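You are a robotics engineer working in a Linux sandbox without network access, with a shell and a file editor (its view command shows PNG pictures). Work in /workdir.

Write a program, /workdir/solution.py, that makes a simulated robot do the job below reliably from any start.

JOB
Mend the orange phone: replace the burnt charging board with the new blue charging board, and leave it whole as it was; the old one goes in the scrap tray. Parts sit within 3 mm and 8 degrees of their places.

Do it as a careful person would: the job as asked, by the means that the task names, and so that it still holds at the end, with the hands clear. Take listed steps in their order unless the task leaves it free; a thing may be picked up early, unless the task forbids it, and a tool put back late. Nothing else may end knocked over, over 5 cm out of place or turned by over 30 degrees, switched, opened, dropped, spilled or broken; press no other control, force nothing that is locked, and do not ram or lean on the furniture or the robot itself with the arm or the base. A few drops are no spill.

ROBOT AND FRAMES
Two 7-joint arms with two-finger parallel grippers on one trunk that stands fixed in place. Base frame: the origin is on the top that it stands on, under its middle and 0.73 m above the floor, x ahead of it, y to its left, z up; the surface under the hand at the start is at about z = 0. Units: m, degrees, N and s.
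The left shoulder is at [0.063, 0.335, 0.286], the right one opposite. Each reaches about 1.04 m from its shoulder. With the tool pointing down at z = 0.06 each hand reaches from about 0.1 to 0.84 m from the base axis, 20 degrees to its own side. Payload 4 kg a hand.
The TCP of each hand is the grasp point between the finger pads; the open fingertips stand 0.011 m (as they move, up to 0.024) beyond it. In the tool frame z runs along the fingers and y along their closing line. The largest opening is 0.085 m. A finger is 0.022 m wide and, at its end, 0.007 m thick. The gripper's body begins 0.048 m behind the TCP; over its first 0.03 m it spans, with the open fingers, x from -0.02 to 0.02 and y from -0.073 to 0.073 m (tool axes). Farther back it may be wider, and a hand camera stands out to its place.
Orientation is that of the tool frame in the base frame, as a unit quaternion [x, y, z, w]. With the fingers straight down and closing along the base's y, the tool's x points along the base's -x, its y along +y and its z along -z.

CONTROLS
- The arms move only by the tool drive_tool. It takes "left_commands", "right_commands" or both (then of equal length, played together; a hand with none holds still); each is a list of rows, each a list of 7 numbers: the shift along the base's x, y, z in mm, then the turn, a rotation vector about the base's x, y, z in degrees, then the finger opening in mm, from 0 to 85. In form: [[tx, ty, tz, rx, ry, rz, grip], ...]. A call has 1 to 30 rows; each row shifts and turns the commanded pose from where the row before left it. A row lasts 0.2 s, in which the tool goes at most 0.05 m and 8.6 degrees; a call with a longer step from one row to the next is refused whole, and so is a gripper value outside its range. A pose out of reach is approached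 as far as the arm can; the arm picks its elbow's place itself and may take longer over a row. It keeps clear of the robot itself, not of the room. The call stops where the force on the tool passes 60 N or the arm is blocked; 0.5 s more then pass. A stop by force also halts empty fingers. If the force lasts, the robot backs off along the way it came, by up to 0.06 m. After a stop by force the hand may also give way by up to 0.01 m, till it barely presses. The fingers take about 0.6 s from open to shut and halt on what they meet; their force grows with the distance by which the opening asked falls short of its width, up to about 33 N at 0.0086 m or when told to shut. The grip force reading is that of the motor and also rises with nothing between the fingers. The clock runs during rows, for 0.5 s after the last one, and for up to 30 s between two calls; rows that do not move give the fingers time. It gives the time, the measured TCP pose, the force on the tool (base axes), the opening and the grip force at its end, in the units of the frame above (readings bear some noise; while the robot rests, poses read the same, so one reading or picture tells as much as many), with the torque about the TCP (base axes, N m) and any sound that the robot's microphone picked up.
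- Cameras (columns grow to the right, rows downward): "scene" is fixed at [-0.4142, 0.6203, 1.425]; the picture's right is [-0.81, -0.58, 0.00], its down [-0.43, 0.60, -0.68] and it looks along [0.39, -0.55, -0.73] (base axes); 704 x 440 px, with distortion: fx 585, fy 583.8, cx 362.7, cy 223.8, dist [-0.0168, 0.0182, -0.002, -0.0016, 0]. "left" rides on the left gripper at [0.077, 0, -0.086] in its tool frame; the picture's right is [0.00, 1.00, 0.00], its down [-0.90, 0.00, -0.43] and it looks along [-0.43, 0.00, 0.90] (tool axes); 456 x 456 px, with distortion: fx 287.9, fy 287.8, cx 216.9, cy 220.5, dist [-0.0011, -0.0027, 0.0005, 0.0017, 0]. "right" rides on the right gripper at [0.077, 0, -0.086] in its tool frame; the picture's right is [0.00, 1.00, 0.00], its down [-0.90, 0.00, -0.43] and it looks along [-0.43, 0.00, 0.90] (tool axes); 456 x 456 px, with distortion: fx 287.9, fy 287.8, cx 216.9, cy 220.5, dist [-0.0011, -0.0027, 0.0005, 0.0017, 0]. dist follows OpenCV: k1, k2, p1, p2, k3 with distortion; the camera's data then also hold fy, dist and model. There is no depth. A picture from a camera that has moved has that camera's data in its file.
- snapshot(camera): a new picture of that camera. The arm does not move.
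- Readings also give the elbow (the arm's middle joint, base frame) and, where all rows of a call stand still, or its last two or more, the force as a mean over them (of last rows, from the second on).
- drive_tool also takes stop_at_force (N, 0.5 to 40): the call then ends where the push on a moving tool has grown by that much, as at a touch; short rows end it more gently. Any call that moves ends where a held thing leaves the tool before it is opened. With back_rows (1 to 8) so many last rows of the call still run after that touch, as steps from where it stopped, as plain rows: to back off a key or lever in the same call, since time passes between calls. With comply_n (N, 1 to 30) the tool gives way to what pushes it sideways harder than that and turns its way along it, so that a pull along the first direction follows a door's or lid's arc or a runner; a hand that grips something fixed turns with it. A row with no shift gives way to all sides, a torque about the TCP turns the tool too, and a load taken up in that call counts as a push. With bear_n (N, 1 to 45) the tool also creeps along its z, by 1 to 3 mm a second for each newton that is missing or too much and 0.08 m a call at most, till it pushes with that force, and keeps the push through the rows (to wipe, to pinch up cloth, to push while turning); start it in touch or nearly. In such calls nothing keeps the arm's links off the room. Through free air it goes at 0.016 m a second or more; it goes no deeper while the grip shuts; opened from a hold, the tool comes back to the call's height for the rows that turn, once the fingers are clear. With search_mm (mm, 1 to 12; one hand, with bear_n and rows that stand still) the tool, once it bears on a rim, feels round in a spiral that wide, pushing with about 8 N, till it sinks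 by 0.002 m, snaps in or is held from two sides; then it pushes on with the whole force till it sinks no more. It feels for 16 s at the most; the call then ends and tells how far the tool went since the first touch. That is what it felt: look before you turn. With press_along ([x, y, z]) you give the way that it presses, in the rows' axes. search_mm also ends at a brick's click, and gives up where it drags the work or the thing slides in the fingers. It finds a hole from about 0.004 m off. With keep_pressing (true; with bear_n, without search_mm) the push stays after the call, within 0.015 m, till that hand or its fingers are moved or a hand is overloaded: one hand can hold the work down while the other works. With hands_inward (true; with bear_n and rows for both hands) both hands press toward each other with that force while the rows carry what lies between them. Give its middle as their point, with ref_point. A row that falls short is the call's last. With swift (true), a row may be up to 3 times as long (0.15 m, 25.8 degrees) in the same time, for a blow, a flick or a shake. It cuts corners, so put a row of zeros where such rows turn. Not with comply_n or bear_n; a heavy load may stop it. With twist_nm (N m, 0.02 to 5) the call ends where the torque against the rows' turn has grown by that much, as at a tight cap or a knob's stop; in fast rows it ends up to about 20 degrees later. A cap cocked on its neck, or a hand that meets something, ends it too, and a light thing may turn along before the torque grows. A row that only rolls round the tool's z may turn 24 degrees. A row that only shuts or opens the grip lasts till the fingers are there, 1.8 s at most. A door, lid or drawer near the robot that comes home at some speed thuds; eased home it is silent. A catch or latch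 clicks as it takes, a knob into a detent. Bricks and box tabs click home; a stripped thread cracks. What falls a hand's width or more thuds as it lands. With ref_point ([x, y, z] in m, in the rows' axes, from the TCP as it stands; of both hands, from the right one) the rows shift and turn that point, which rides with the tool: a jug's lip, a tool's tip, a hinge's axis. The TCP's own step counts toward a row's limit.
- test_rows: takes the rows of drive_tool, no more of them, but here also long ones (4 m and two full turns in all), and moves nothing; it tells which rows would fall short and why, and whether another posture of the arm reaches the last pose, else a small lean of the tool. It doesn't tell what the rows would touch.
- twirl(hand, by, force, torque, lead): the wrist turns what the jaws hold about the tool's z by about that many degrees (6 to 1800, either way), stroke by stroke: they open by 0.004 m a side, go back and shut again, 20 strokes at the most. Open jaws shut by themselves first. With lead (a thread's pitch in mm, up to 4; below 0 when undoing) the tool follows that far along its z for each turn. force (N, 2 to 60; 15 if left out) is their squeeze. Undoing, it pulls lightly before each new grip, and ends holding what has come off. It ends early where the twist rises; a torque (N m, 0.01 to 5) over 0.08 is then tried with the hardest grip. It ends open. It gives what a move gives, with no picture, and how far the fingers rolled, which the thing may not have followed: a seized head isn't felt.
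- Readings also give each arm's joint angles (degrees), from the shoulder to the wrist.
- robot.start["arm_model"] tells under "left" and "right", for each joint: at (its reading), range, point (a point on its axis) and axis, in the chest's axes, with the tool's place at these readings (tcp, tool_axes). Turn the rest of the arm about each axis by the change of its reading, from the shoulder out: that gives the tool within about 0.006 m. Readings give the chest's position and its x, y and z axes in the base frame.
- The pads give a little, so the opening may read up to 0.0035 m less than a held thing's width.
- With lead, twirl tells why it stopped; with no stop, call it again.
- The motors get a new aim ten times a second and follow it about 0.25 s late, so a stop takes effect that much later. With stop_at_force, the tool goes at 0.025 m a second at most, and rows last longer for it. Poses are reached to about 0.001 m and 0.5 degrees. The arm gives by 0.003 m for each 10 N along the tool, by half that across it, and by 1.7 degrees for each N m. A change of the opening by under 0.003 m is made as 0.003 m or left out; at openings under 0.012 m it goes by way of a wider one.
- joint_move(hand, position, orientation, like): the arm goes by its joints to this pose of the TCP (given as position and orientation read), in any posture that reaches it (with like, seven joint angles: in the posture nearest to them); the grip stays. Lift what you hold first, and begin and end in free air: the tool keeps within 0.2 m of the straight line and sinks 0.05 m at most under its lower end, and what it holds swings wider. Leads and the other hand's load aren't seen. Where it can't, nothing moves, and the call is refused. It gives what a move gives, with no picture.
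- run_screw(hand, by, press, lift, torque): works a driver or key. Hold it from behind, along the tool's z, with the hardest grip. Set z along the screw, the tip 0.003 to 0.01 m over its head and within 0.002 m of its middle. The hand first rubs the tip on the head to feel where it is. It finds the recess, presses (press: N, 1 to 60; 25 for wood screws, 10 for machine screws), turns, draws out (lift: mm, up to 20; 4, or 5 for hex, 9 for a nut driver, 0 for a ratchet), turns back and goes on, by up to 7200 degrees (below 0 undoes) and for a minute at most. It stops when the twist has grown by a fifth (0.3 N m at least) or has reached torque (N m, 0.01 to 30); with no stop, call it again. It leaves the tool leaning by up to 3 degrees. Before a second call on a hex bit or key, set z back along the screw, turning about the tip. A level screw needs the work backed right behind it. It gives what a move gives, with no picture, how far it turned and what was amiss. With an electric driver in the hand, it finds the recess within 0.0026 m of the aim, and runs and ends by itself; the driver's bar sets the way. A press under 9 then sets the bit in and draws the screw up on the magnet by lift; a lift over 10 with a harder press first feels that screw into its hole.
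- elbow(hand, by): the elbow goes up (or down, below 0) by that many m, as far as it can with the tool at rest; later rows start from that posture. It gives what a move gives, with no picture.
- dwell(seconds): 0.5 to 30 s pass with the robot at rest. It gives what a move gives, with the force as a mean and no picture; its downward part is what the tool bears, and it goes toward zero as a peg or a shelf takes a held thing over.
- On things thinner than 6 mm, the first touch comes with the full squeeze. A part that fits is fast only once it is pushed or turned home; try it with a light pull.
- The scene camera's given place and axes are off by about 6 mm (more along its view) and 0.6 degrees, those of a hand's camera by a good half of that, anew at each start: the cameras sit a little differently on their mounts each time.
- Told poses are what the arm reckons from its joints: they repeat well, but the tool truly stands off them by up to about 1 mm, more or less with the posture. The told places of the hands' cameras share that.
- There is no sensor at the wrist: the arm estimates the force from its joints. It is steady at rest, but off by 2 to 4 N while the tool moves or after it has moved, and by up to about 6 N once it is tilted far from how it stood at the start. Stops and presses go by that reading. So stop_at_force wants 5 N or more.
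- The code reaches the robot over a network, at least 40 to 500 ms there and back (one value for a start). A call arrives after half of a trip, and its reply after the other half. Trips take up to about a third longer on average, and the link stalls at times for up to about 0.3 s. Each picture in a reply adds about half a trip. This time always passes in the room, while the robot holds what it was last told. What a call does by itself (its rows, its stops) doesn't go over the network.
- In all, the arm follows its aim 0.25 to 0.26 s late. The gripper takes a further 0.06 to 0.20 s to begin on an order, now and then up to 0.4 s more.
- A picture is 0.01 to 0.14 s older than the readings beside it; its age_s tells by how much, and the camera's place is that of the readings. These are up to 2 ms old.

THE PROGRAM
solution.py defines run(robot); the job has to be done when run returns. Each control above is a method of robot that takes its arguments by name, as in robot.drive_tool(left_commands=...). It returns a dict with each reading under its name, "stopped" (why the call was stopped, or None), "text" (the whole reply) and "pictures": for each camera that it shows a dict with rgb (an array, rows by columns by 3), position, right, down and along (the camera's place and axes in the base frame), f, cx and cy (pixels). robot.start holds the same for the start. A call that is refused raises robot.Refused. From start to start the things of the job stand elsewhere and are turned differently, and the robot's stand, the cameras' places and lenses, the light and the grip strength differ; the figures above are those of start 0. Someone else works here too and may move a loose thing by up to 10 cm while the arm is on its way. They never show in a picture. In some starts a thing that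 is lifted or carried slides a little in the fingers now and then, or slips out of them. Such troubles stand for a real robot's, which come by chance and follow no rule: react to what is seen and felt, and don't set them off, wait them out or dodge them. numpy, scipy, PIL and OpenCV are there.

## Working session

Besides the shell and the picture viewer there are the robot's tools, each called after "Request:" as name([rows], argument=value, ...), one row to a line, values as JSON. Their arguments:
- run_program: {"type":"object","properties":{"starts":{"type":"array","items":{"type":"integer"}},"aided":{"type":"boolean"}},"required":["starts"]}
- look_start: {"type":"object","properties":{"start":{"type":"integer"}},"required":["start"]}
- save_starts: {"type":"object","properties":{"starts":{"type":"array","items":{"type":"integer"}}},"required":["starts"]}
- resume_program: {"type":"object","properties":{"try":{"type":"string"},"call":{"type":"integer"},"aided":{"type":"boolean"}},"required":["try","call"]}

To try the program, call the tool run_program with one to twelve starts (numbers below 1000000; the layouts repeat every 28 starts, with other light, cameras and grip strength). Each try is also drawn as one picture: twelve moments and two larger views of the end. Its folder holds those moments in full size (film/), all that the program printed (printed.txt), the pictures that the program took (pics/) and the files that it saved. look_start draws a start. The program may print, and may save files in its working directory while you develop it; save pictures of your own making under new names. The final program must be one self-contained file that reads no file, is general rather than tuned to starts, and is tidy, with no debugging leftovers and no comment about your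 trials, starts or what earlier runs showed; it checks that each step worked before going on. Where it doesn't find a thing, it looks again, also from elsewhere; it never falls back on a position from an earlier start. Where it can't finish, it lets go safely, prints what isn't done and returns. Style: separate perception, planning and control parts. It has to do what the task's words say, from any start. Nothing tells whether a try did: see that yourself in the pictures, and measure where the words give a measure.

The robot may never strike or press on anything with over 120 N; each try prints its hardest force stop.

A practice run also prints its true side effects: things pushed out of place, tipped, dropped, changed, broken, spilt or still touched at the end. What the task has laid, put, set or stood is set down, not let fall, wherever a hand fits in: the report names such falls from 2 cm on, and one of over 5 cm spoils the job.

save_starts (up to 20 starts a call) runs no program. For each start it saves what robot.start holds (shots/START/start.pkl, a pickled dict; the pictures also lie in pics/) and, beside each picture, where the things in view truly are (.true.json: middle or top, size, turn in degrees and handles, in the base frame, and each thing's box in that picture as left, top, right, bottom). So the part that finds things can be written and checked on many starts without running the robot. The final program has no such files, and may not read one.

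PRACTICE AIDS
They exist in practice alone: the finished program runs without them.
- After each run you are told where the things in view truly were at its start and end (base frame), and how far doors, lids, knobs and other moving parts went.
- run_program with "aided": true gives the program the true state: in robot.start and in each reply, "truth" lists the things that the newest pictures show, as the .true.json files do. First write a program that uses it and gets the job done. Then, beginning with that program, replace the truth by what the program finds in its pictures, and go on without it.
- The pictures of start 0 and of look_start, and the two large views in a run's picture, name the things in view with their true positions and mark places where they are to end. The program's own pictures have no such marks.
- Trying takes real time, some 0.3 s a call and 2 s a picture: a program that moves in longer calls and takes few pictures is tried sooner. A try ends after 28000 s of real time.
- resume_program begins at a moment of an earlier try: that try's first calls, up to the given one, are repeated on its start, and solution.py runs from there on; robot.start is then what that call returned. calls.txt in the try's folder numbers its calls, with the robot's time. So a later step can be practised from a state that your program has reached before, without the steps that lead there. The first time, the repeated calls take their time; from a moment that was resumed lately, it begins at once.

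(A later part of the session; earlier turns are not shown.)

Request:
run_program(starts=[3,12], aided=true)

```text
start 3: the program ran to its end; ended at 434 s after 181 calls; force stops 0; side effects: none; picture: runs/013_start3/film.png
truly, at the start (base frame, m): new blue charging board middle [0.28, -0.169, 0.018], turned -72.0 degrees; orange back cover middle [0.195, -0.275, 0.034], turned -90.0 degrees; scrap top [0.105, -0.167, 0.004], turned -36.0 degrees; leaflet middle [0.457, -0.162, 0.133], turned -85.0 degrees; green round cell middle [0.242, -0.496, 0.037], turned -90.0 degrees; green round cell middle [0.242, -0.54, 0.037], turned -90.0 degrees; green round cell middle [0.242, -0.584, 0.037], turned -90.0 degrees; green round cell middle [0.198, -0.496, 0.037], turned -90.0 degrees; green round cell middle [0.198, -0.54, 0.037], turned -90.0 degrees; leaflet middle [0.464, -0.73, 0.133], turned -90.0 degrees; green round cell middle [0.198, -0.584, 0.037], turned -90.0 degrees; brass nozzle middle [0.42, 0.13, 0.019], turned -90.0 degrees; wooden cell block middle [0.22, -0.54, 0.008], turned -90.0 degrees; perforated heat guard middle [0.42, 0.215, 0.016], turned -90.0 degrees; knurled ring nut middle [0.33, 0.145, 0.014], turned -90.0 degrees; steel barrel middle [0.24, 0.085, 0.037], turned -90.0 degrees
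truly, at the end (base frame, m): new blue charging board middle [0.28, -0.169, 0.018], turned -72.0 degrees; thick battery pack middle [0.217, -0.183, 0.005], turned -90.0 degrees; speaker module middle [0.105, -0.063, 0.006], turned -90.0 degrees; orange back cover middle [0.201, -0.093, 0.008], turned -90.0 degrees; burnt charging board middle [0.147, -0.275, 0.03], turned -90.0 degrees; scrap top [0.105, -0.167, 0.004], turned -36.0 degrees; scrap tray middle [0.105, -0.167, 0.009], turned -36.0 degrees; white rest block middle [0.28, -0.169, 0.007], turned -72.0 degrees; green round cell middle [0.198, -0.496, 0.037], turned -90.0 degrees; green round cell middle [0.242, -0.496, 0.037], turned -90.0 degrees; yellow cell spacer middle [0.065, -0.48, 0.011], turned -90.0 degrees; green round cell middle [0.198, -0.54, 0.037], turned -90.0 degrees; leaflet middle [0.457, -0.162, 0.133], turned -85.0 degrees; green round cell middle [0.242, -0.54, 0.037], turned -90.0 degrees; green round cell middle [0.242, -0.584, 0.037], turned -90.0 degrees; wooden cell block middle [0.22, -0.54, 0.008], turned -90.0 degrees
Trying again: the speaker module is not where it was seen.
Trying again: the speaker module is not where it was seen.
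Trying again: the speaker module is not where it was seen.
Trying again: the speaker module is not where it was seen.
Trying again: the hand did not get where it was sent.
Trying again: the hand did not get where it was sent.
Trying again: the hand did not get where it was sent.
Trying again: the hand did not get where it was sent.
Trying again: the hand did not get where it was sent.
Stopped: the hand did not get where it was sent. Not done: put the burnt charging board in the tray; put in the new charging board; put in the speaker module; put in the battery; put in the back cover.

start 12: the program ran to its end; ended at 326 s after 137 calls; force stops 0; side effects: none; picture: runs/013_start12/film.png
truly, at the start (base frame, m): new blue charging board middle [0.207, -0.168, 0.018], turned -109.0 degrees; orange back cover middle [0.195, -0.275, 0.034], turned -90.0 degrees; scrap top [0.32, -0.196, 0.004], turned -63.0 degrees; leaflet middle [0.538, -0.155, 0.133], turned -89.0 degrees; steel barrel middle [0.24, 0.085, 0.037], turned -90.0 degrees; scrap tray middle [0.32, -0.196, 0.009], turned -63.0 degrees; green round cell middle [0.242, -0.496, 0.037], turned -90.0 degrees; green round cell middle [0.242, -0.54, 0.037], turned -90.0 degrees; brass nozzle middle [0.42, 0.13, 0.019], turned -90.0 degrees; knurled ring nut middle [0.33, 0.145, 0.014], turned -90.0 degrees; green round cell middle [0.242, -0.584, 0.037], turned -90.0 degrees; green round cell middle [0.198, -0.496, 0.037], turned -90.0 degrees; white rest block middle [0.207, -0.168, 0.007], turned -109.0 degrees; leaflet middle [0.464, -0.73, 0.133], turned -90.0 degrees; mica sleeve middle [0.24, 0.155, 0.025], turned -90.0 degrees; wooden cell block middle [0.22, -0.54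, 0.008], turned -90.0 degrees
truly, at the end (base frame, m): new blue charging board middle [0.207, -0.168, 0.018], turned -109.0 degrees; thick battery pack middle [0.134, -0.175, 0.005], turned -90.0 degrees; speaker module middle [0.164, -0.275, 0.032], turned -90.0 degrees; orange back cover middle [0.168, -0.091, 0.008], turned -90.0 degrees; burnt charging board middle [0.147, -0.275, 0.03], turned -90.0 degrees; scrap top [0.32, -0.196, 0.004], turned -63.0 degrees; white rest block middle [0.207, -0.168, 0.007], turned -109.0 degrees; steel barrel middle [0.24, 0.085, 0.037], turned -90.0 degrees; scrap tray middle [0.32, -0.196, 0.009], turned -63.0 degrees; green round cell middle [0.242, -0.584, 0.037], turned -90.0 degrees; green round cell middle [0.198, -0.584, 0.037], turned -90.0 degrees; leaflet middle [0.464, -0.73, 0.133], turned -90.0 degrees; green round cell middle [0.242, -0.54, 0.037], turned -90.0 degrees; leaflet middle [0.538, -0.155, 0.133], turned -89.0 degrees; green round cell middle [0.198, -0.54, 0.037], turned -90.0 degrees; green round cell middle [0.242, -0.496, 0.037], turned -90.0 degrees
Trying again: the speaker module is not where it was seen.
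Trying again: the speaker module is not where it was seen.
Trying again: the speaker module is not where it was seen.
Trying again: the speaker module is not where it was seen.
Trying again: the speaker module is not where it was seen.
Stopped: the speaker module is not where it was seen. Not done: take out the speaker module; put the burnt charging board in the tray; put in the new charging board; put in the speaker module; put in the battery; put in the back cover.
```

```bash
cd /workdir; cut -c1-210 runs/013_start3/log.txt | sed -n '1,125p'
```

```text
STEP find_phone ()
    1 t2 find_phone/rise/reach/move p[ 373.9 -504.1  400. ] h-180.1 F[0.3 0.3 1.5] o85.2  
    2 t5 find_phone/move p[ 249.9 -680.   399.4] h-180.0 F[-0.3  0.7  1.5] o85.2  
     merit (np.float64(0.77), np.float64(0.88)) find_phone
    3 t7 find_phone/rise/reach/move p[543.1 -27.3 360.3] h-180.0 F[ 1.1 -0.3  1.6] o85.2  
    4 t11 find_phone/move/move p[367.1 -90.2 350.1] h-90.2 F[1.  0.3 0. ] o85.2  
    5 t14 find_phone/move p[ 190.4 -151.9  341.2] h0.0 F[2.3 0.3 1.7] o85.2  
  VIEW 1 call 6 find_phone
     merit (np.float64(0.85), np.float64(1.0)) find_phone
STEP _w ()
    7 t18 measure_phone/move p[ 235.3 -255.2  180.7] h-0.2 F[0.8 0.3 0.2] o85.2  
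  VIEW 2 call 8 measure_phone
     merit (np.float64(0.93), np.float64(1.0)) measure_phone
    9 t21 measure_phone/move p[ 195.  -275.   126.2] h-65.3 F[0.7 1.2 1.1] o85.2  
  VIEW 3 call 10 measure_phone
     merit (np.float64(0.97), np.float64(0.89)) measure_phone
    11 t27 measure_phone/move p[ 195.2 -274.8  126.1] h79.6 F[ 0.5 -0.3  1.3] o85.2  
  VIEW 4 call 12 measure_phone
     merit (np.float64(0.96), np.float64(0.88)) measure_phone
    13 t30 measure_phone/move p[ 194.9 -275.2  126. ] h-0.3 F[0.6 1.3 0.7] o85.2  
  VIEW 5 call 14 measure_phone
     merit (np.float64(0.97), np.float64(1.0)) measure_phone
    15 t32 measure_phone/move p[ 179.6 -275.2   90.8] h-0.3 F[1.  0.7 1.7] o85.2  
  VIEW 6 call 16 measure_phone
     merit (np.float64(0.89), np.float64(0.95)) measure_phone
    17 t35 measure_phone/set_fingers p[ 179.6 -275.2   90.9] h-0.3 F[1.2 0.5 1.6] o0.0  
    18 t36 measure_phone/reach/move p[ 194.7 -275.1   76.8] h-0.5 F[ 0.2 -0.3  1. ] o0.0  
    19 t39 measure_phone/lower/move p[ 194.8 -275.4   65.9] h-0.5 F[-0.3 -0.3  2.9] o0.0 stopped in row 12 F; the commanded pose now lies on the row's line, as far along as the tool got 
     merit (np.float64(0.91), np.float64(0.95)) measure_phone
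  >> measure_phone (array([ 195.51, -275.85,   -0.32,   -0.59,    0.03,   -0.  ]), array([ 1.52, -3.55,  5.36,  0.21, -0.07, -0.21]))
STEP _w back cover
    20 t41 take_out/find_room/survey/rise/reach/move p[ 194.7 -275.6   77.2] h-0.3 F[ 0.8  0.7 -0.7] o0.0  
    21 t44 take_out/find_room/survey/move p[ 195.2 -151.7  249.5] h0.2 F[ 1.6 -0.2  0.6] o84.8  
  VIEW 7 call 22 take_out/find_room/survey
     merit (np.float64(0.56), np.float64(0.62)) search_view
  >> search_view ('scrap tray', array([ 392.04, -225.13,   -0.31,   87.31,    0.01,   -0.01]))
     merit (np.float64(0.95), np.float64(0.94)) search_view
  >> search_view ('new charging board', array([ 280.3 , -170.94,   12.72,   17.42,   -0.49,   -0.87]))
  >> free_spot ('back cover', array([201.51, -92.85,  -0.32,  -0.59,   0.  ,   0.  ]))
    23 t51 take_out/fetch/locate/inspect/travel/reach/move p[ 211.3 -240.7  249.2] h-0.7 F[ 1.4 -0.4  1.6] o81.9  
    24 t54 take_out/fetch/locate/inspect/travel/reach/move p[ 210.9 -241.1   86.1] h-0.3 F[0.1 0.1 0.7] o81.9  
  VIEW 8 call 25 take_out/fetch/locate/inspect
    26 t55 take_out/fetch/locate/inspect/reach/move p[ 196.  -276.2   71.4] h-0.3 F[0.9 0.8 0.8] o81.9  
  VIEW 9 call 27 take_out/fetch/locate/inspect
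     merit (np.float64(0.98), np.float64(1.0)) inspect
  >> inspect ('back cover', array([ 195.57, -275.74,   25.85,   -0.59,    0.  ,    0.  ]), 'seat', array([ 0.04,  0.11,  0.18, -0.01, -0.03,  0.  ]))
    28 t57 take_out/fetch/pick/settle/reach/move p[ 195.9 -276.3   65.2] h-0.3 F[-0.8  0.1  2.5] o66.8  
    29 t58 take_out/fetch/pick/settle/move p[ 195.5 -275.4   65.6] h-0.8 F[ 1.2 -0.6  1.6] o66.8  
    30 t60 take_out/fetch/pick/settle/move p[ 195.7 -276.5   65.2] h-0.5 F[ 0.5 -0.2  1.5] o66.8  
    31 t61 take_out/fetch/pick/settle/move p[ 195.1 -275.4   65.5] h-0.5 F[ 0.7 -0.5  1.2] o66.8  
    32 t64 take_out/fetch/pick/lower/move p[ 195.3 -275.7   48.9] h-0.5 F[ 1.4 -0.8  2.7] o66.8  
    33 t65 take_out/fetch/pick/set_fingers p[ 195.3 -275.7   49.1] h-0.3 F[-0.7 -1.1  0.8] o55.9  
    34 t68 take_out/fetch/pick/lift/move p[ 195.6 -275.7   67. ] h-0.5 F[0.7 0.8 0.3] o55.9  ['heard: pop']
  VIEW 10 call 35 take_out/measure_hold
  >> measure_hold ('back cover', array([ 0.13, -0.06,  0.08, -0.17,  0.2 , -0.3 ]))
    36 t72 take_out/set_down/carry/move p[202.3 -93.5  67.4] h-0.5 F[ 0.5  0.1 -0.5] o55.9  
    37 t79 take_out/set_down/lower/move p[201.9 -93.9  23.5] h-0.5 F[0.6 0.5 1.3] o55.9 stopped in row 30 F; the commanded pose now lies on the row's line, as far along as the tool got 
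    38 t80 take_out/set_down/release/set_fingers p[201.9 -93.9  23.5] h-0.5 F[0.3 0.5 1. ] o67.2  
    39 t83 take_out/set_down/release/rise/reach/move p[202.3 -93.8  71. ] h-0.5 F[ 1.  -0.1  0.5] o66.8  
    40 t85 take_out/locate/inspect/travel/rise/reach/move p[201.9 -93.6  86.6] h-0.5 F[ 1.1  0.  -0.1] o81.9  
    41 t86 take_out/locate/inspect/travel/reach/move p[217.4 -58.6  86.4] h-0.5 F[ 0.2 -1.2  0.7] o81.9  
  VIEW 11 call 42 take_out/locate/inspect
    43 t88 take_out/locate/inspect/reach/move p[202.  -93.3  71.1] h-0.5 F[2.1 0.5 1. ] o81.9  
  VIEW 12 call 44 take_out/locate/inspect
     merit (np.float64(0.97), np.float64(1.0)) inspect
  >> inspect ('back cover', array([201.88, -93.87,  -0.32,  -0.65,   0.  ,   0.  ]), 'seat', array([  4.51, 182.04, -25.98,  -0.06,  -0.03,   0.  ]))
STEP _w battery
    45 t89 take_out/find_room/survey/rise/reach/move p[202.4 -93.6  76.9] h-0.5 F[ 0.   0.7 -0.6] o81.9  
    46 t92 take_out/find_room/survey/move p[ 196.  -151.8  249.8] h0.1 F[1.7 1.4 1.1] o84.8  
  VIEW 13 call 47 take_out/find_room/survey
     merit (np.float64(0.57), np.float64(1.0)) search_view
  >> search_view ('scrap tray', array([ 109.93, -166.03,   -0.24,  -37.01,    0.06,   -0.03]))
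     merit (np.float64(0.95), np.float64(0.94)) search_view
  >> search_view ('new charging board', array([ 280.16, -170.56,   12.76,   17.25,    0.55,   -0.84]))
  >> free_spot ('battery', array([ 216.51, -182.85,   -0.32,   -0.59,    0.  ,    0.  ]))
    48 t100 take_out/fetch/locate/inspect/travel/reach/move p[ 225.8 -241.2  249.5] h-0.5 F[0.2 0.8 0.4] o67.2  
    49 t102 take_out/fetch/locate/inspect/travel/reach/move p[ 226.  -241.2   88.3] h-0.5 F[ 1.1 -0.2  0.9] o66.8  
  VIEW 14 call 50 take_out/fetch/locate/inspect
    51 t104 take_out/fetch/locate/inspect/reach/move p[ 210.4 -275.7   73. ] h-0.5 F[1.1 0.4 1.1] o66.8  
  VIEW 15 call 52 take_out/fetch/locate/inspect
     merit (np.float64(0.97), np.float64(1.0)) inspect
  >> inspect ('battery', array([ 210.51, -275.72,   27.14,   -0.4 ,    0.  ,    0.  ]), 'seat', array([-0.02,  0.28,  0.07,  0.19, -0.03,  0.  ]))
    53 t106 take_out/fetch/pick/settle/reach/move p[ 210.5 -275.8   62.7] h-0.5 F[0.8 0.5 2.1] o52.0  
    54 t107 take_out/fetch/pick/settle/move p[ 210.9 -276.    63.4] h-0.5 F[0.5 0.1 1.7] o52.0  
    55 t108 take_out/fetch/pick/settle/move p[ 210.9 -276.    63.3] h-0.5 F[0.5 0.  1.5] o52.0  
    56 t110 take_out/fetch/pick/settle/move p[ 210.7 -276.1   63.2] h-0.5 F[ 1.2 -0.9  1.4] o52.0  
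    57 t112 take_out/fetch/pick/lower/move p[ 210.3 -275.8   52.6] h-0.6 F[1.4 0.  1. ] o52.0  
    58 t113 take_out/fetch/pick/set_fingers p[ 210.4 -275.9   53. ] h-0.6 F[ 0.3 -0.1  1.4] o42.0  
    59 t115 take_out/fetch/pick/lift/move p[ 210.5 -276.4   70. ] h-0.6 F[ 1.  -0.2 -0.5] o42.0  
  VIEW 16 call 60 take_out/measure_hold
  >> measure_hold ('battery', array([-0.59,  0.07,  0.01,  0.14,  0.96,  0.11]))
    61 t118 take_out/set_down/carry/move p[ 217.7 -182.7   69.5] h-0.6 F[ 0.8 -0.3 -0.2] o42.0  
    62 t125 take_out/set_down/lower/move p[ 217.6 -183.5   26. ] h-0.6 F[0.6 0.5 2.9] o42.0  
    63 t126 take_out/set_down/lower/move p[ 217.6 -183.4   25.7] h-0.7 F[ 0.6 -0.2  1.8] o42.0 stopped in row 4 F; the commanded pose now lies on the row's line, as far along as the tool got 
    64 t128 take_out/set_down/release/set_fingers p[ 217.6 -183.6   25.6] h-0.7 F[0.4 0.6 1.1] o52.0  
    65 t131 take_out/set_down/release/rise/reach/move p[ 217.8 -182.8   73.3] h-0.7 F[ 0.2  0.  -0.4] o52.0  
    66 t132 take_out/locate/inspect/travel/rise/reach/move p[ 217.8 -183.3   88.5] h-0.7 F[ 1.1  0.4 -0.4] o66.8  
    67 t134 take_out/locate/inspect/travel/reach/move p[ 231.8 -148.    88.5] h-0.3 F[ 0.8 -1.6  0. ] o66.8  
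  VIEW 17 call 68 take_out/locate/inspect
    69 t136 take_out/locate/inspect/reach/move p[ 216.9 -183.4   73.3] h-0.7 F[0.7 1.  1.6] o66.8  
  VIEW 18 call 70 take_out/locate/inspect
     merit (np.float64(0.98), np.float64(1.0)) inspect
  >> inspect ('battery', array([ 217.82, -183.59,   -0.32,   -0.73,    0.  ,    0.  ]), 'seat', array([  6.37,  92.48, -27.38,  -0.15,  -0.03,   0.  ]))
STEP _w speaker module
    71 t137 take_out/find_room/survey/rise/reach/move p[ 217.2 -183.6   76.4] h-0.7 F[0.4 0.5 0. ] o66.8  
    72 t140 take_out/find_room/survey/move p[ 196.  -151.3  249.2] h-0.1 F[ 1.5 -0.8  1.3] o84.8  
  VIEW 19 call 73 take_out/find_room/survey
     merit (np.float64(0.64), np.float64(1.0)) search_view
  >> search_view ('scrap tray', array([ 107.52, -166.1 ,   -0.66,  146.03,    0.2 ,   -0.09]))
     merit (np.float64(0.93), np.float64(0.94)) search_view
  >> search_view ('new charging board', array([ 280.29, -170.9 ,   12.63,   17.52,    0.04,   -0.95]))
  >> free_spot ('speaker module', array([300.51, -35.85,  -0.32, -90.59,   0.  ,   0.  ]))
    74 t148 take_out/fetch/locate/inspect/travel/reach/move p[ 181.7 -240.   248.6] h-0.5 F[0.9 0.8 0.6] o66.8  
    75 t150 take_out/fetch/locate/inspect/travel/reach/move p[ 181.5 -239.7   88.3] h-0.5 F[ 0.8 -0.3  1.6] o66.8  
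  VIEW 20 call 76 take_out/fetch/locate/inspect
    77 t152 take_out/fetch/locate/inspect/reach/move p[ 166.3 -275.2   73.4] h0.1 F[0.6 0.9 1.6] o66.8  
  VIEW 21 call 78 take_out/fetch/locate/inspect
     merit (np.float64(0.97), np.float64(1.0)) inspect
  >> inspect ('speaker module', array([ 164.31, -275.66,   25.14,   -0.36,    0.  ,    0.  ]), 'seat', array([-0.21, -0.13, -0.55,  0.23, -0.03,  0.  ]))
    79 t154 take_out/fetch/pick/settle/reach/move p[ 167.  -274.8   63.2] h-0.5 F[-0.4  0.2  1.5] o52.0  
    80 t155 take_out/fetch/pick/settle/move p[ 166.4 -275.9   64.8] h-0.5 F[ 0.9 -0.2  0.7] o52.0  
    81 t156 take_out/fetch/pick/settle/move p[ 166.3 -276.2   63.7] h-0.9 F[-0.5 -0.3  1.1] o52.0  
    82 t157 take_out/fetch/pick/settle/move p[ 166.5 -274.8   64.9] h-0.5 F[-0.4 -0.8  1.3] o52.0  
    83 t160 take_out/fetch/pick/lower/move p[ 166.7 -275.    54.1] h-0.5 F[ 0.4 -0.8  1.8] o52.0  
    84 t161 take_out/fetch/pick/set_fingers p[ 166.6 -275.5   54.4] h-0.3 F[ 0.9 -0.2  1.8] o42.0  ['heard: pop']
```

```bash
cd /workdir; grep -n -A12 "STEP scrap" runs/013_start3/log.txt | cut -c1-420 | tail -9; grep -A28 "STEP take_out speaker" runs/013_start12/log.txt | grep -v "^    [0-9]" | cut -c1-200
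```

```text
(no output)
```

```bash
cd /workdir && wc -l src/* && cat src/a_geometry.py src/b_shapes.py
```

```text
  102 src/a_geometry.py
  141 src/b_shapes.py
  285 src/c_vision.py
  118 src/d_plan.py
  114 src/e_control.py
  367 src/f_job.py
   55 src/z_hook.py
 1182 total
"""Mend the orange phone: open it, swap its charging board, and close it again.

The left arm does the work and its hand camera does the measuring.
Lengths are in mm, angles in degrees, forces in N; a pose is a 4 x 4 matrix.
"""
from collections import namedtuple
from dataclasses import dataclass

import cv2
import numpy as np
from scipy.spatial.transform import Rotation


class Failure(Exception):
    """A step that cannot be finished."""


# ----------------------------------------------------------------------------
# Geometry
# ----------------------------------------------------------------------------

def make_pose(shift=(0, 0, 0), turn=(0, 0, 0)):
    pose = np.eye(4)
    pose[:3, :3] = Rotation.from_rotvec(turn, degrees=True).as_matrix()
    pose[:3, 3] = shift
    return pose


def flat_pose(x, y, z, yaw):
    return make_pose((x, y, z), (0, 0, yaw))


def inverse(pose):
    return np.linalg.inv(pose)


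def transform(pose, points):
    return np.asarray(points, float) @ pose[:3, :3].T + pose[:3, 3]


def shifted(pose, x=0.0, y=0.0, z=0.0):
    """The pose moved along the base's axes."""
    return make_pose((x, y, z)) @ pose


def at_height(pose, z):
    return shifted(pose, z=z - pose[2, 3])


def yaw_of(pose):
    return np.degrees(np.arctan2(pose[1, 0], pose[0, 0]))


def tilt_of(pose):
    return np.degrees(np.arccos(min(1.0, abs(pose[2, 2]))))


def wrap(angle):
    return (angle + 180) % 360 - 180


def difference(goal, start):
    """Shift and rotation vector, in the base's axes, that lead from start to goal."""
    turn = Rotation.from_matrix(goal[:3, :3] @ start[:3, :3].T).as_rotvec(degrees=True)
    return np.concatenate([goal[:3, 3] - start[:3, 3], turn])


def advanced(pose, step):
    """The pose after a step such as difference() gives."""
    result = make_pose(pose[:3, 3] + step[:3], step[3:6])
    result[:3, :3] = result[:3, :3] @ pose[:3, :3]
    return result


def gap(a, b):
    """Distance and angle between two poses."""
    step = difference(a, b)
    return np.linalg.norm(step[:3]), np.linalg.norm(step[3:])


def tool_pose(point, heading, lean=0.0):
    """The tool pointing down with its camera toward the heading, and leaning that way."""
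    return (flat_pose(*point, heading) @ make_pose(turn=(0, lean, 0))
            @ make_pose(turn=(180, 0, 0)))


def finger_reach(opening):
    """How far the fingertips stand beyond the TCP; they swing on a linkage."""
    return np.sqrt(57.15 ** 2 - (opening / 2 - 5) ** 2) - 32.7


def finger_boxes(opening):
    """The room that the gripper takes in the tool frame, as (x0, x1, y0, y1, z0, z1)."""
    tip, pad = finger_reach(opening), opening / 2
    one_side = [(-12, 12, pad - 0.7, pad + 8.5, tip - 40, tip + 1),
                (-15, 15, pad + 5, pad + 16, tip - 60, tip - 17),
                (-20, 20, pad + 3, pad + 30, tip - 70, tip - 33),
                (-20, 20, pad + 20, 75, -80, tip - 42)]
    other_side = [(x0, x1, -y1, -y0, z0, z1) for x0, x1, y0, y1, z0, z1 in one_side]
    return one_side + other_side + [(-20, 20, -45, 45, -120, -48)]


# ----------------------------------------------------------------------------
# Perception: what the things look like
# ----------------------------------------------------------------------------

# The way in which the colour changes on entering an outline.
ANY, WARMER, BLUER, DARKER, LIGHTER = range(5)
CONTRASTS = np.array([(0, 0, 0), (0.7, 0, -0.7), (-0.7, 0, 0.7), (-0.58,) * 3, (0.58,) * 3])

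# Ranges of log(red / green), log(green / blue) and brightness against the picture's median.
COLOURS = {
    "orange": ((0.5, 1.2), (0.5, 1.4), (0.35, 3.0)),
    "yellow": ((0.0, 0.5), (0.6, 2.5), (0.6, 4.0)),
    "blue": ((-1.4, 0.0), (-1.2, -0.13), (0.15, 2.2)),
    "dark": ((-0.15, 0.3), (-0.2, 0.25), (0.0, 0.95)),
    "grey": ((-0.15, 0.25), (-0.2, 0.2), (0.4, 5.0)),
    "metal": ((-0.2, 0.3), (-0.2, 0.25), (0.2, 5.0)),
    "white": ((-0.15, 0.25), (-0.15, 0.2), (0.95, 5.0)),
    "brown": ((0.1, 0.6), (0.15, 0.8), (0.1, 1.5)),
}


def outline(x0, x1, y0, y1, top, contrast, foot=None, corner=1.5, sides="xXyY", pitch=2.5):
    """Samples on the sides of a level rectangle, as rows of x, y, z, outward normal, foot, contrast.

    Where a side faces the camera, the thing's silhouette runs at the height of its foot.
    A foot of NaN leaves such sides out. Sides x and y are the low ones, X and Y the high ones.
    """
    def spread(low, high):
        return np.linspace(low + corner, high - corner, max(3, int((high - low) / pitch)))

    foot = top if foot is None else foot
    rows = {"x": [(x0, y, top, -1, 0) for y in spread(y0, y1)],
            "X": [(x1, y, top, 1, 0) for y in spread(y0, y1)],
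            "y": [(x, y0, top, 0, -1) for x in spread(x0, x1)],
            "Y": [(x, y1, top, 0, 1) for x in spread(x0, x1)]}
    return [(*row, foot, contrast) for side in sides for row in rows[side]]


def circle(x, y, z, radius, contrast, count=12):
    angles = np.arange(count) * 2 * np.pi / count
    return [(x + radius * c, y + radius * s, z, c, s, z, contrast)
            for c, s in zip(np.cos(angles), np.sin(angles))]


def patch(colour, x0, x1, y0, y1, z):
    """Samples of a level rectangle of one colour."""
    def spread(low, high):
        return np.linspace(low, high, int(np.clip((high - low) / 3, 2, 8)))

    return colour, np.array([(x, y, z) for x in spread(x0, x1) for y in spread(y0, y1)])


class Shape:
    """A thing in its own frame, whose origin lies on its underside.

    The face is the height of its most telling level; the boxes are the room it takes.
    """

    def __init__(self, name, face, edges, patches, boxes):
        self.name, self.face, self.patches = name, face, patches
        self.edges, self.boxes = np.array(edges, float), np.array(boxes, float)
        self.low, self.high = self.boxes[:, ::2].min(axis=0), self.boxes[:, 1::2].max(axis=0)


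NAN = float("nan")

JIG_EDGES = (outline(-92, 92, -45, 45, 9.8, BLUER, foot=0, corner=7, pitch=5)
             + outline(63, 75.7, -15.3, 15.3, 22.3, LIGHTER, foot=NAN, sides="yY"))
JIG_PATCHES = [patch("blue", -85, 85, 35, 41, 10), patch("blue", -85, 85, -41, -35, 10),
               patch("blue", 82, 88, -30, 30, 10)]
JIG_BOXES = [(-92, 92, -45, 45, 0, 9.8), (-75.7, 75.7, -15.3, 15.3, 0, 22.3),
             (-63, 63, -28, 28, 0, 25)]


def cover_edges(z):
    return (outline(-52, 27.6, -21.9, 21.9, z + 16, DARKER, corner=5)
            + circle(50.5, -13, z + 16, 6.5, DARKER)
            + outline(-63, 63, -28, 28, z + 15.5, WARMER, foot=NAN, corner=7, pitch=4))


def cover_patches(z):
    return [patch("dark", -48, 24, -18, 18, z + 16), patch("orange", 32, 60, -3, 24, z + 16),
            patch("orange", -60, -55, -22, 22, z + 16), patch("orange", -50, 26, 24, 26, z + 16),
            patch("orange", -50, 26, -26, -24, z + 16)]


COVER = Shape("back cover", 16, cover_edges(0), cover_patches(0), [(-63, 63, -28, 28, 0, 16)])

CLOSED_PHONE = Shape("phone", 42, JIG_EDGES + cover_edges(26), JIG_PATCHES + cover_patches(26),
                     JIG_BOXES + [(-63, 63, -28, 28, 26, 42)])

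OPEN_PHONE = Shape(
    "open phone", 26,
    JIG_EDGES + outline(46.9, 56.7, -1.9, 19.9, 32.4, LIGHTER, foot=NAN)
    + outline(31.7, 39.9, -14.1, 14.1, 26.3, DARKER)
    + outline(-15.5, 44, -19, 19, 26.1, LIGHTER, sides="x"),
    JIG_PATCHES,
    JIG_BOXES + [(-60, 60, 23, 25, 26, 29.5), (-60, 60, -25, -23, 26, 29.5),
                 (45, 60, -23, 23, 26, 29.5), (46.9, 56.7, -1.9, 19.9, 26, 32.4)])

BATTERY = Shape(
    "battery", 10,
    outline(13.4, 26.4, -19, 19, 10, WARMER)
    + outline(-30, 30, -21, 21, 9.8, LIGHTER, foot=NAN, corner=3),
    [patch("yellow", 14.5, 16.5, -17, 17, 10), patch("yellow", 24, 25.5, -17, 17, 10),
     patch("white", -27, 10, -19, -16, 10), patch("white", -27, 10, 16, 19, 10),
     patch("white", -27, 10, -12, 12, 10)],
    [(-30, 30, -21, 21, 0, 10)])

SPEAKER = Shape(
    "speaker module", 12.3,
    outline(-8.8, 3.5, -13.2, 13.2, 12.3, DARKER)
    + outline(-25.5, 13.4, -21, 21, 12.3, ANY, foot=NAN, corner=3)
    + outline(14, 25.6, -12.2, 12.2, 0.6, WARMER, sides="XyY"),
    [patch("grey", -23, -11, -18, 18, 12.3), patch("grey", 6, 11, -18, 18, 12.3),
     patch("grey", -8, 3, 15.5, 19, 12.3), patch("grey", -8, 3, -19, -15.5, 12.3),
     patch("orange", 18, 24, -10, 10, 0.6)],
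    [(-7, 13.4, -21, 21, 0, 12.3), (-25.5, -7, -21, 21, 10, 12.3), (13.4, 25.6, -12.2, 12.2, 0, 0.6)])


def board_shape(name, colour, contrast):
    return Shape(
        name, 1.6,
        outline(-9.5, 9.5, -22, 22, 1.6, contrast, foot=0, corner=2, pitch=1.5)
        + outline(-9.35, 4.5, -3.3, 9.5, 8.6, LIGHTER, sides="XyY", pitch=1.5),
        [patch(colour, 3, 8, 12, 20.5, 1.6), patch(colour, -8, -3, 12, 20.5, 1.6),
         patch(colour, 3, 8, -20.5, -15.5, 1.6), patch(colour, -8, -3, -20.5, -15.5, 1.6),
         patch("metal" if colour == "blue" else colour, -7.5, 2.5, -1.5, 7.5, 8.6)],
        [(-9.5, 9.5, -22, 22, 0, 1.6), (-9.35, 4.5, -3.3, 9.5, 0, 8.6), (-10, -4, -13, -5, 0, 4.5)])


NEW_BOARD = board_shape("new charging board", "blue", BLUER)
BURNT_BOARD = board_shape("burnt charging board", "brown", DARKER)

TRAY = Shape(
    "scrap tray", 18,
    outline(-50, 50, -40, 40, 18, ANY, corner=10, pitch=4),
    [patch("metal", x, x + 28, y, y + 20, 15) for x in (-33, 5) for y in (-24, 4)],
    [(-50, 50, -40, 40, -1, -1)])
```

```bash
cd /workdir && cat src/c_vision.py
```

```text
# ----------------------------------------------------------------------------
# Perception: finding and measuring things in pictures
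# ----------------------------------------------------------------------------

Solid = namedtuple("Solid", "pose boxes")
Sighting = namedtuple("Sighting", "pose score seen")

# How far a fit may leave its first guess: shifts and turns along and about the thing's own axes.
LYING_FLAT = (6, 6, 0.5, 0.3, 0.3, 6)
LYING_ANYHOW = (6, 6, 4, 8, 8, 6)


def told_pose(picture):
    axes = np.array([picture["right"], picture["down"], picture["along"]], float).T
    return make_pose(1000 * np.array(picture["position"]), Rotation.from_matrix(axes).as_rotvec(degrees=True))


class Mount:
    """How a camera truly sits, against its told place."""

    def __init__(self):
        self.error = np.eye(4)


class View:
    """A picture with its camera, and the solids that stand in front of everything in it."""

    def __init__(self, picture, told, mount, hiders=()):
        self.told, self.mount, self.hiders = told, mount, list(hiders)
        self.image = cv2.GaussianBlur(picture["rgb"].astype(np.float32), (0, 0), 0.6)
        self.brightness = np.median(self.image.mean(axis=2))
        self.size = np.array(self.image.shape[1::-1])
        self.focal = np.array([picture["f"], picture.get("fy", picture["f"])])
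        self.centre = np.array([picture["cx"], picture["cy"]])
        self.distortion = picture.get("dist", (0,) * 5)

    @property
    def camera(self):
        return self.told @ self.mount.error

    def project(self, points):
        camera = self.camera
        local = (points - camera[:3, 3]) @ camera[:3, :3]
        depth = np.maximum(local[..., 2], 1e-3)
        x, y = np.clip(local[..., 0] / depth, -2, 2), np.clip(local[..., 1] / depth, -2, 2)
        k1, k2, p1, p2, k3 = self.distortion
        r2 = np.minimum(x * x + y * y, 2)
        radial = 1 + r2 * (k1 + r2 * (k2 + r2 * k3))
        bent = np.stack([x * radial + 2 * p1 * x * y + p2 * (r2 + 2 * x * x),
                         y * radial + 2 * p2 * x * y + p1 * (r2 + 2 * y * y)], axis=-1)
        return bent * self.focal + self.centre

    def sample(self, pixels):
        """The colours at a two-dimensional array of pixels."""
        return cv2.remap(self.image, pixels.astype(np.float32), None, cv2.INTER_LINEAR,
                         borderMode=cv2.BORDER_REPLICATE)

    def shows(self, points, hiders=(), own=None):
        """Which points lie in the picture with nothing in front of them."""
        pixels = self.project(points)
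        shown = np.all((pixels > 4) & (pixels < self.size - 5), axis=-1)
        solids = [(solid, 0.6) for solid in (*self.hiders, *hiders)] + ([(own, -0.3)] if own else [])
        for solid, margin in solids:
            back = inverse(solid.pose)
            start = transform(back, points)
            with np.errstate(divide="ignore", invalid="ignore"):
                pace = 1 / (transform(back, self.camera[:3, 3]) - start)
                for box in np.asarray(solid.boxes):
                    a, b = (box[::2] - margin - start) * pace, (box[1::2] + margin - start) * pace
                    enter, leave = np.minimum(a, b).max(axis=-1), np.maximum(a, b).min(axis=-1)
                    shown &= ~((enter < leave) & (leave > 0) & (enter < 1))
        return shown

    def likeness(self, colour, rgb):
        """How well each of these pixel values fits a named colour, from 0 to 1."""
        log = np.log(rgb + 6)
        values = (log[..., 0] - log[..., 1], log[..., 1] - log[..., 2],
                  rgb.mean(axis=-1) / self.brightness)
        fit = 1
        for value, (low, high) in zip(values, COLOURS[colour]):
            fit = fit * np.clip(1 + np.minimum(value - low, high - value) / 0.08, 0, 1)
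        return fit


class EdgeMatch:
    """The edges that one view shows near a shape's outlines, within a reach in pixels."""

    STEP = 0.25

    def __init__(self, view, shape, pose, reach, hiders):
        self.view = view
        points, normals = shape.edges[:, :3].copy(), np.pad(shape.edges[:, 3:5], ((0, 0), (0, 1)))
        sight = transform(inverse(pose), view.camera[:3, 3]) - points
        facing = (sight * normals).sum(axis=1) / np.linalg.norm(sight, axis=1)
        foot = shape.edges[:, 5]
        points[:, 2] = np.where((facing > 0) & ~np.isnan(foot), foot, points[:, 2])
        keep = ~(np.isnan(foot) & (facing > 0.02))
        self.expected = keep.sum()
        keep &= view.shows(transform(pose, points), hiders, Solid(pose, shape.boxes))
        self.index, self.points = np.flatnonzero(keep), points[keep]
        self.found = np.zeros(len(self.points), bool)
        self.normals = self.targets = np.zeros((len(self.points), 2))
        if keep.any():
            self._search(pose, normals[keep], shape.edges[keep, 6].astype(int), reach)

    def _search(self, pose, normals, contrasts, reach):
        pixels = self.view.project(transform(pose, self.points))
        along = self.view.project(transform(pose, self.points + np.cross((0, 0, 0.1), normals))) - pixels
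        along /= np.linalg.norm(along, axis=1, keepdims=True) + 1e-9
        self.normals = along[:, ::-1] * (-1, 1)
        offsets = np.arange(-reach - 1, reach + 1.01, self.STEP)
        line = pixels[:, None] + self.normals[:, None] * offsets[:, None]
        profile = sum(self.view.sample(line + side * along[:, None]) for side in (-1, 0, 1)) / 3
        change = (profile[:, :-6] - profile[:, 6:]) / (self.view.brightness / 100)
        strength = np.where((contrasts == ANY)[:, None], np.linalg.norm(change, axis=2),
                            np.einsum("nkc,nc->nk", change, CONTRASTS[contrasts]))
        before, middle, after = strength[:, :-2], strength[:, 1:-1], strength[:, 2:]
        offsets = offsets[4:-4]
        peaks = np.where((middle >= before) & (middle > after) & (middle > 3.5), middle, 0)
        merit = np.sqrt(peaks) * np.exp(-0.5 * (offsets / reach) ** 2)
        best = np.arange(len(merit)), merit.argmax(axis=1)
        bend = np.minimum(before[best] - 2 * middle[best] + after[best], -1e-6)
        offset = offsets[best[1]] + self.STEP * np.clip((before[best] - after[best]) / bend / 2, -1, 1)
        self.targets = pixels + self.normals * offset[:, None]
        self.found = merit[best] > 0

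    def misses(self, pose):
        """How many pixels the shape's outlines lie off the edges found."""
        away = self.view.project(transform(pose, self.points)) - self.targets
        return (away * self.normals).sum(axis=1)[self.found]


def assess(shape, pose, views, hiders=()):
    """A sighting: how well outlines and colours agree with the views, and what share is in sight."""
    matches = [EdgeMatch(view, shape, pose, 2, hiders) for view in views]
    visible = sum(len(match.points) for match in matches)
    agreeing = sum(np.exp(-0.5 * match.misses(pose) ** 2).sum() for match in matches)
    colours = []
    for view in views:
        for colour, points in shape.patches:
            points = transform(pose, points)
            points = points[view.shows(points, hiders, Solid(pose, shape.boxes))]
            if len(points) > 1:
                colours.append(view.likeness(colour, view.sample(view.project(points)[None])).mean())
    score = agreeing / max(visible, 20) * np.mean(colours) if colours else 0.0
    return Sighting(pose, score, visible / max(1, sum(match.expected for match in matches)))


def adjust(place, values, matches, slack):
    """The values, kept near zero, at which place(values) lies best on the matched edges.

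    Edges that miss by much more than the slack, in pixels, count little.
    """
    def misses(trial):
        pose = place(trial)
        return np.concatenate([match.misses(pose) for match in matches]) / slack

    unit = np.eye(len(values))
    now = misses(values)
    slopes = np.stack([(misses(values + 0.01 * nudge) - now) / 0.01 for nudge in unit], axis=1)
    step, weights = np.zeros(len(values)), 1 / (1 + now ** 2 / 4)
    for _ in range(8):
        weighted = slopes.T * weights
        step = -np.linalg.solve(weighted @ slopes + 2 * unit, weighted @ now + 2 * values)
        weights = 1 / (1 + (now + slopes @ step) ** 2 / 2) ** 2
    return values + step


def fit(shape, guess, views, leeway, hiders=(), reaches=(6, 4, 2.5, 2)):
    """Move a shape from a guessed pose onto its edges in the views."""
    def place(values):
        return guess @ make_pose(*np.split(values * leeway, 2))

    values = np.zeros(6)
    for reach in reaches:
        matches = [EdgeMatch(view, shape, place(values), reach, hiders) for view in views]
        values = adjust(place, values, matches, reach / 4)
    return assess(shape, place(values), views, hiders)


def calibrate(shape, guess, views, poses):
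    """Correct the camera's mount from views of a level thing at a known height.

    The poses are where each view alone shows the thing.
    """
    def place(values):
        shift, turn, mount_shift, mount_turn = np.split(values, 4)
        views[0].mount.error = make_pose(5 * mount_shift, 0.5 * mount_turn)
        return guess @ make_pose(shift * (20, 20, 0.1), turn * (0.05, 0.05, 5))

    values = np.zeros(12)
    for slacks in ((30, 10, 3, 1), (0.5,), (0.5,)):
        matches = [EdgeMatch(view, shape, pose, 2, ()) for view, pose in zip(views, poses)]
        for slack in slacks:
            values = adjust(place, values, matches, slack)
        poses = [place(values)] * len(views)
    return assess(shape, poses[0], views)


class TopView:
    """A view redrawn as seen from straight above, true for things at one height."""

    def __init__(self, view, centre, half, height, cell, hiders=()):
        steps = np.arange(-half, half, cell)
        self.x, self.y, self.cell = centre[0] + steps, centre[1] + steps, cell
        self.points = np.stack(np.broadcast_arrays(self.x[:, None], self.y, height), axis=-1)
        self.rgb = view.sample(view.project(self.points))
        self.shown = view.shows(self.points, hiders)

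    def edge_field(self, contrast):
        """Edges as complex numbers of size up to 1, at their outward normal's angle, or at
        twice that where the contrast may go either way."""
        image = cv2.GaussianBlur(np.log(self.rgb + 20), (0, 0), 0.8)
        slope = np.gradient(image, axis=0) + 1j * np.gradient(image, axis=1)
        if contrast == ANY:
            field, faint = (slope ** 2).sum(axis=2), 0.03 ** 2
        else:
            field, faint = -slope @ CONTRASTS[contrast], 0.02
        field *= self.shown / (np.abs(field) + faint)
        return cv2.GaussianBlur(field.real, (0, 0), 1) + 1j * cv2.GaussianBlur(field.imag, (0, 0), 1)


def candidates(shape, view, centre, half, base, hiders=(), count=5):
    """Rough poses at which a shape might lie level on a base height, the likeliest first."""
    length = (shape.high - shape.low).max()
    cell = 1.0 if length < 55 else 2.0
    tops = {z: TopView(view, centre, half + length / 2, base + z, cell, hiders)
            for z in {shape.face, *(points[0, 2] for _, points in shape.patches)}}
    top = tops[shape.face]
    likeness = {(colour, z): view.likeness(colour, tops[z].rgb) * tops[z].shown
                for colour, z in {(colour, points[0, 2]) for colour, points in shape.patches}}
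    edges = shape.edges[np.abs(shape.edges[:, 2] - shape.face) < 1]
    fields = {contrast: top.edge_field(contrast) for contrast in set(edges[:, 6].astype(int))}

    def gather(values, cells, points, turn, weights=1):
        offsets = turn * (points[:, 0] + 1j * points[:, 1]) / cell
        i = np.clip(cells[:, :1] + np.rint(offsets.real).astype(int), 0, len(top.x) - 1)
        j = np.clip(cells[:, 1:] + np.rint(offsets.imag).astype(int), 0, len(top.y) - 1)
        return (values[i, j] * weights).real

    window = np.ones((int(length / cell) | 1,) * 2, np.uint8)
    near = [cv2.dilate(np.uint8(values > 0.5), window) for values in likeness.values()]
    promising = np.argwhere(np.all(near, axis=0))
    best, best_yaw = np.zeros(top.shown.shape, np.float32), np.zeros(top.shown.shape)
    for yaw in range(0, 360, 5):
        turn, cells, colours = np.exp(1j * np.radians(yaw)), promising, np.ones(len(promising))
        for colour, points in shape.patches:
            colours = colours * (0.25 + 0.75 * gather(likeness[colour, points[0, 2]], cells,
                                                      points[::1 + len(points) // 8], turn).mean(axis=1))
            cells, colours = cells[colours > 0.07], colours[colours > 0.07]
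        support = 0
        for contrast, field in fields.items():
            some = edges[edges[:, 6] == contrast]
            normals = np.conj(turn * (some[:, 3] + 1j * some[:, 4])) ** (2 if contrast == ANY else 1)
            support += gather(field, cells, some, turn, normals).sum(axis=1) / len(edges)
        score = support * colours ** 0.5
        better = score > best[tuple(cells.T)]
        best[tuple(cells[better].T)], best_yaw[tuple(cells[better].T)] = score[better], yaw
    peaks = np.argwhere((best == cv2.dilate(best, np.ones((9, 9)))) & (best > 0.04))
    peaks = sorted(peaks, key=lambda peak: -best[tuple(peak)])[:count]
    return [flat_pose(top.x[i], top.y[j], base, best_yaw[i, j] + flip)
            for i, j in peaks for flip in (0, 180)]


def merit(sighting):
    return sighting.score * min(1, sighting.seen / 0.6)


def search(shape, view, centre, half, base, hiders=(), leeway=LYING_FLAT):
    """The best sighting of a shape within a square about a centre, or None."""
    return max((fit(shape, pose, [view], leeway, hiders, reaches=(4, 2.5, 2))
                for pose in candidates(shape, view, centre, half, base, hiders)), key=merit, default=None)


def bare_surface(view, phone):
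    """A top view of the table, and where it shows the same bare mat as lies round the jig."""
    top = TopView(view, phone[:2, 3], 360, phone[2, 3], 3.0)
    log = np.log(top.rgb + 6)
    hue = log[..., :2] - log[..., 1:]
    outside = (np.abs(transform(inverse(phone), top.points)[..., :2]) - OPEN_PHONE.high[:2]).max(axis=-1)
    mat = np.median(hue[top.shown & (outside > 8) & (outside < 30)], axis=0)
    bare = top.shown & np.all(np.abs(hue - mat) < (0.3, 0.2), axis=-1)
    return top, cv2.medianBlur(bare.astype(np.uint8), 3).astype(bool)
```

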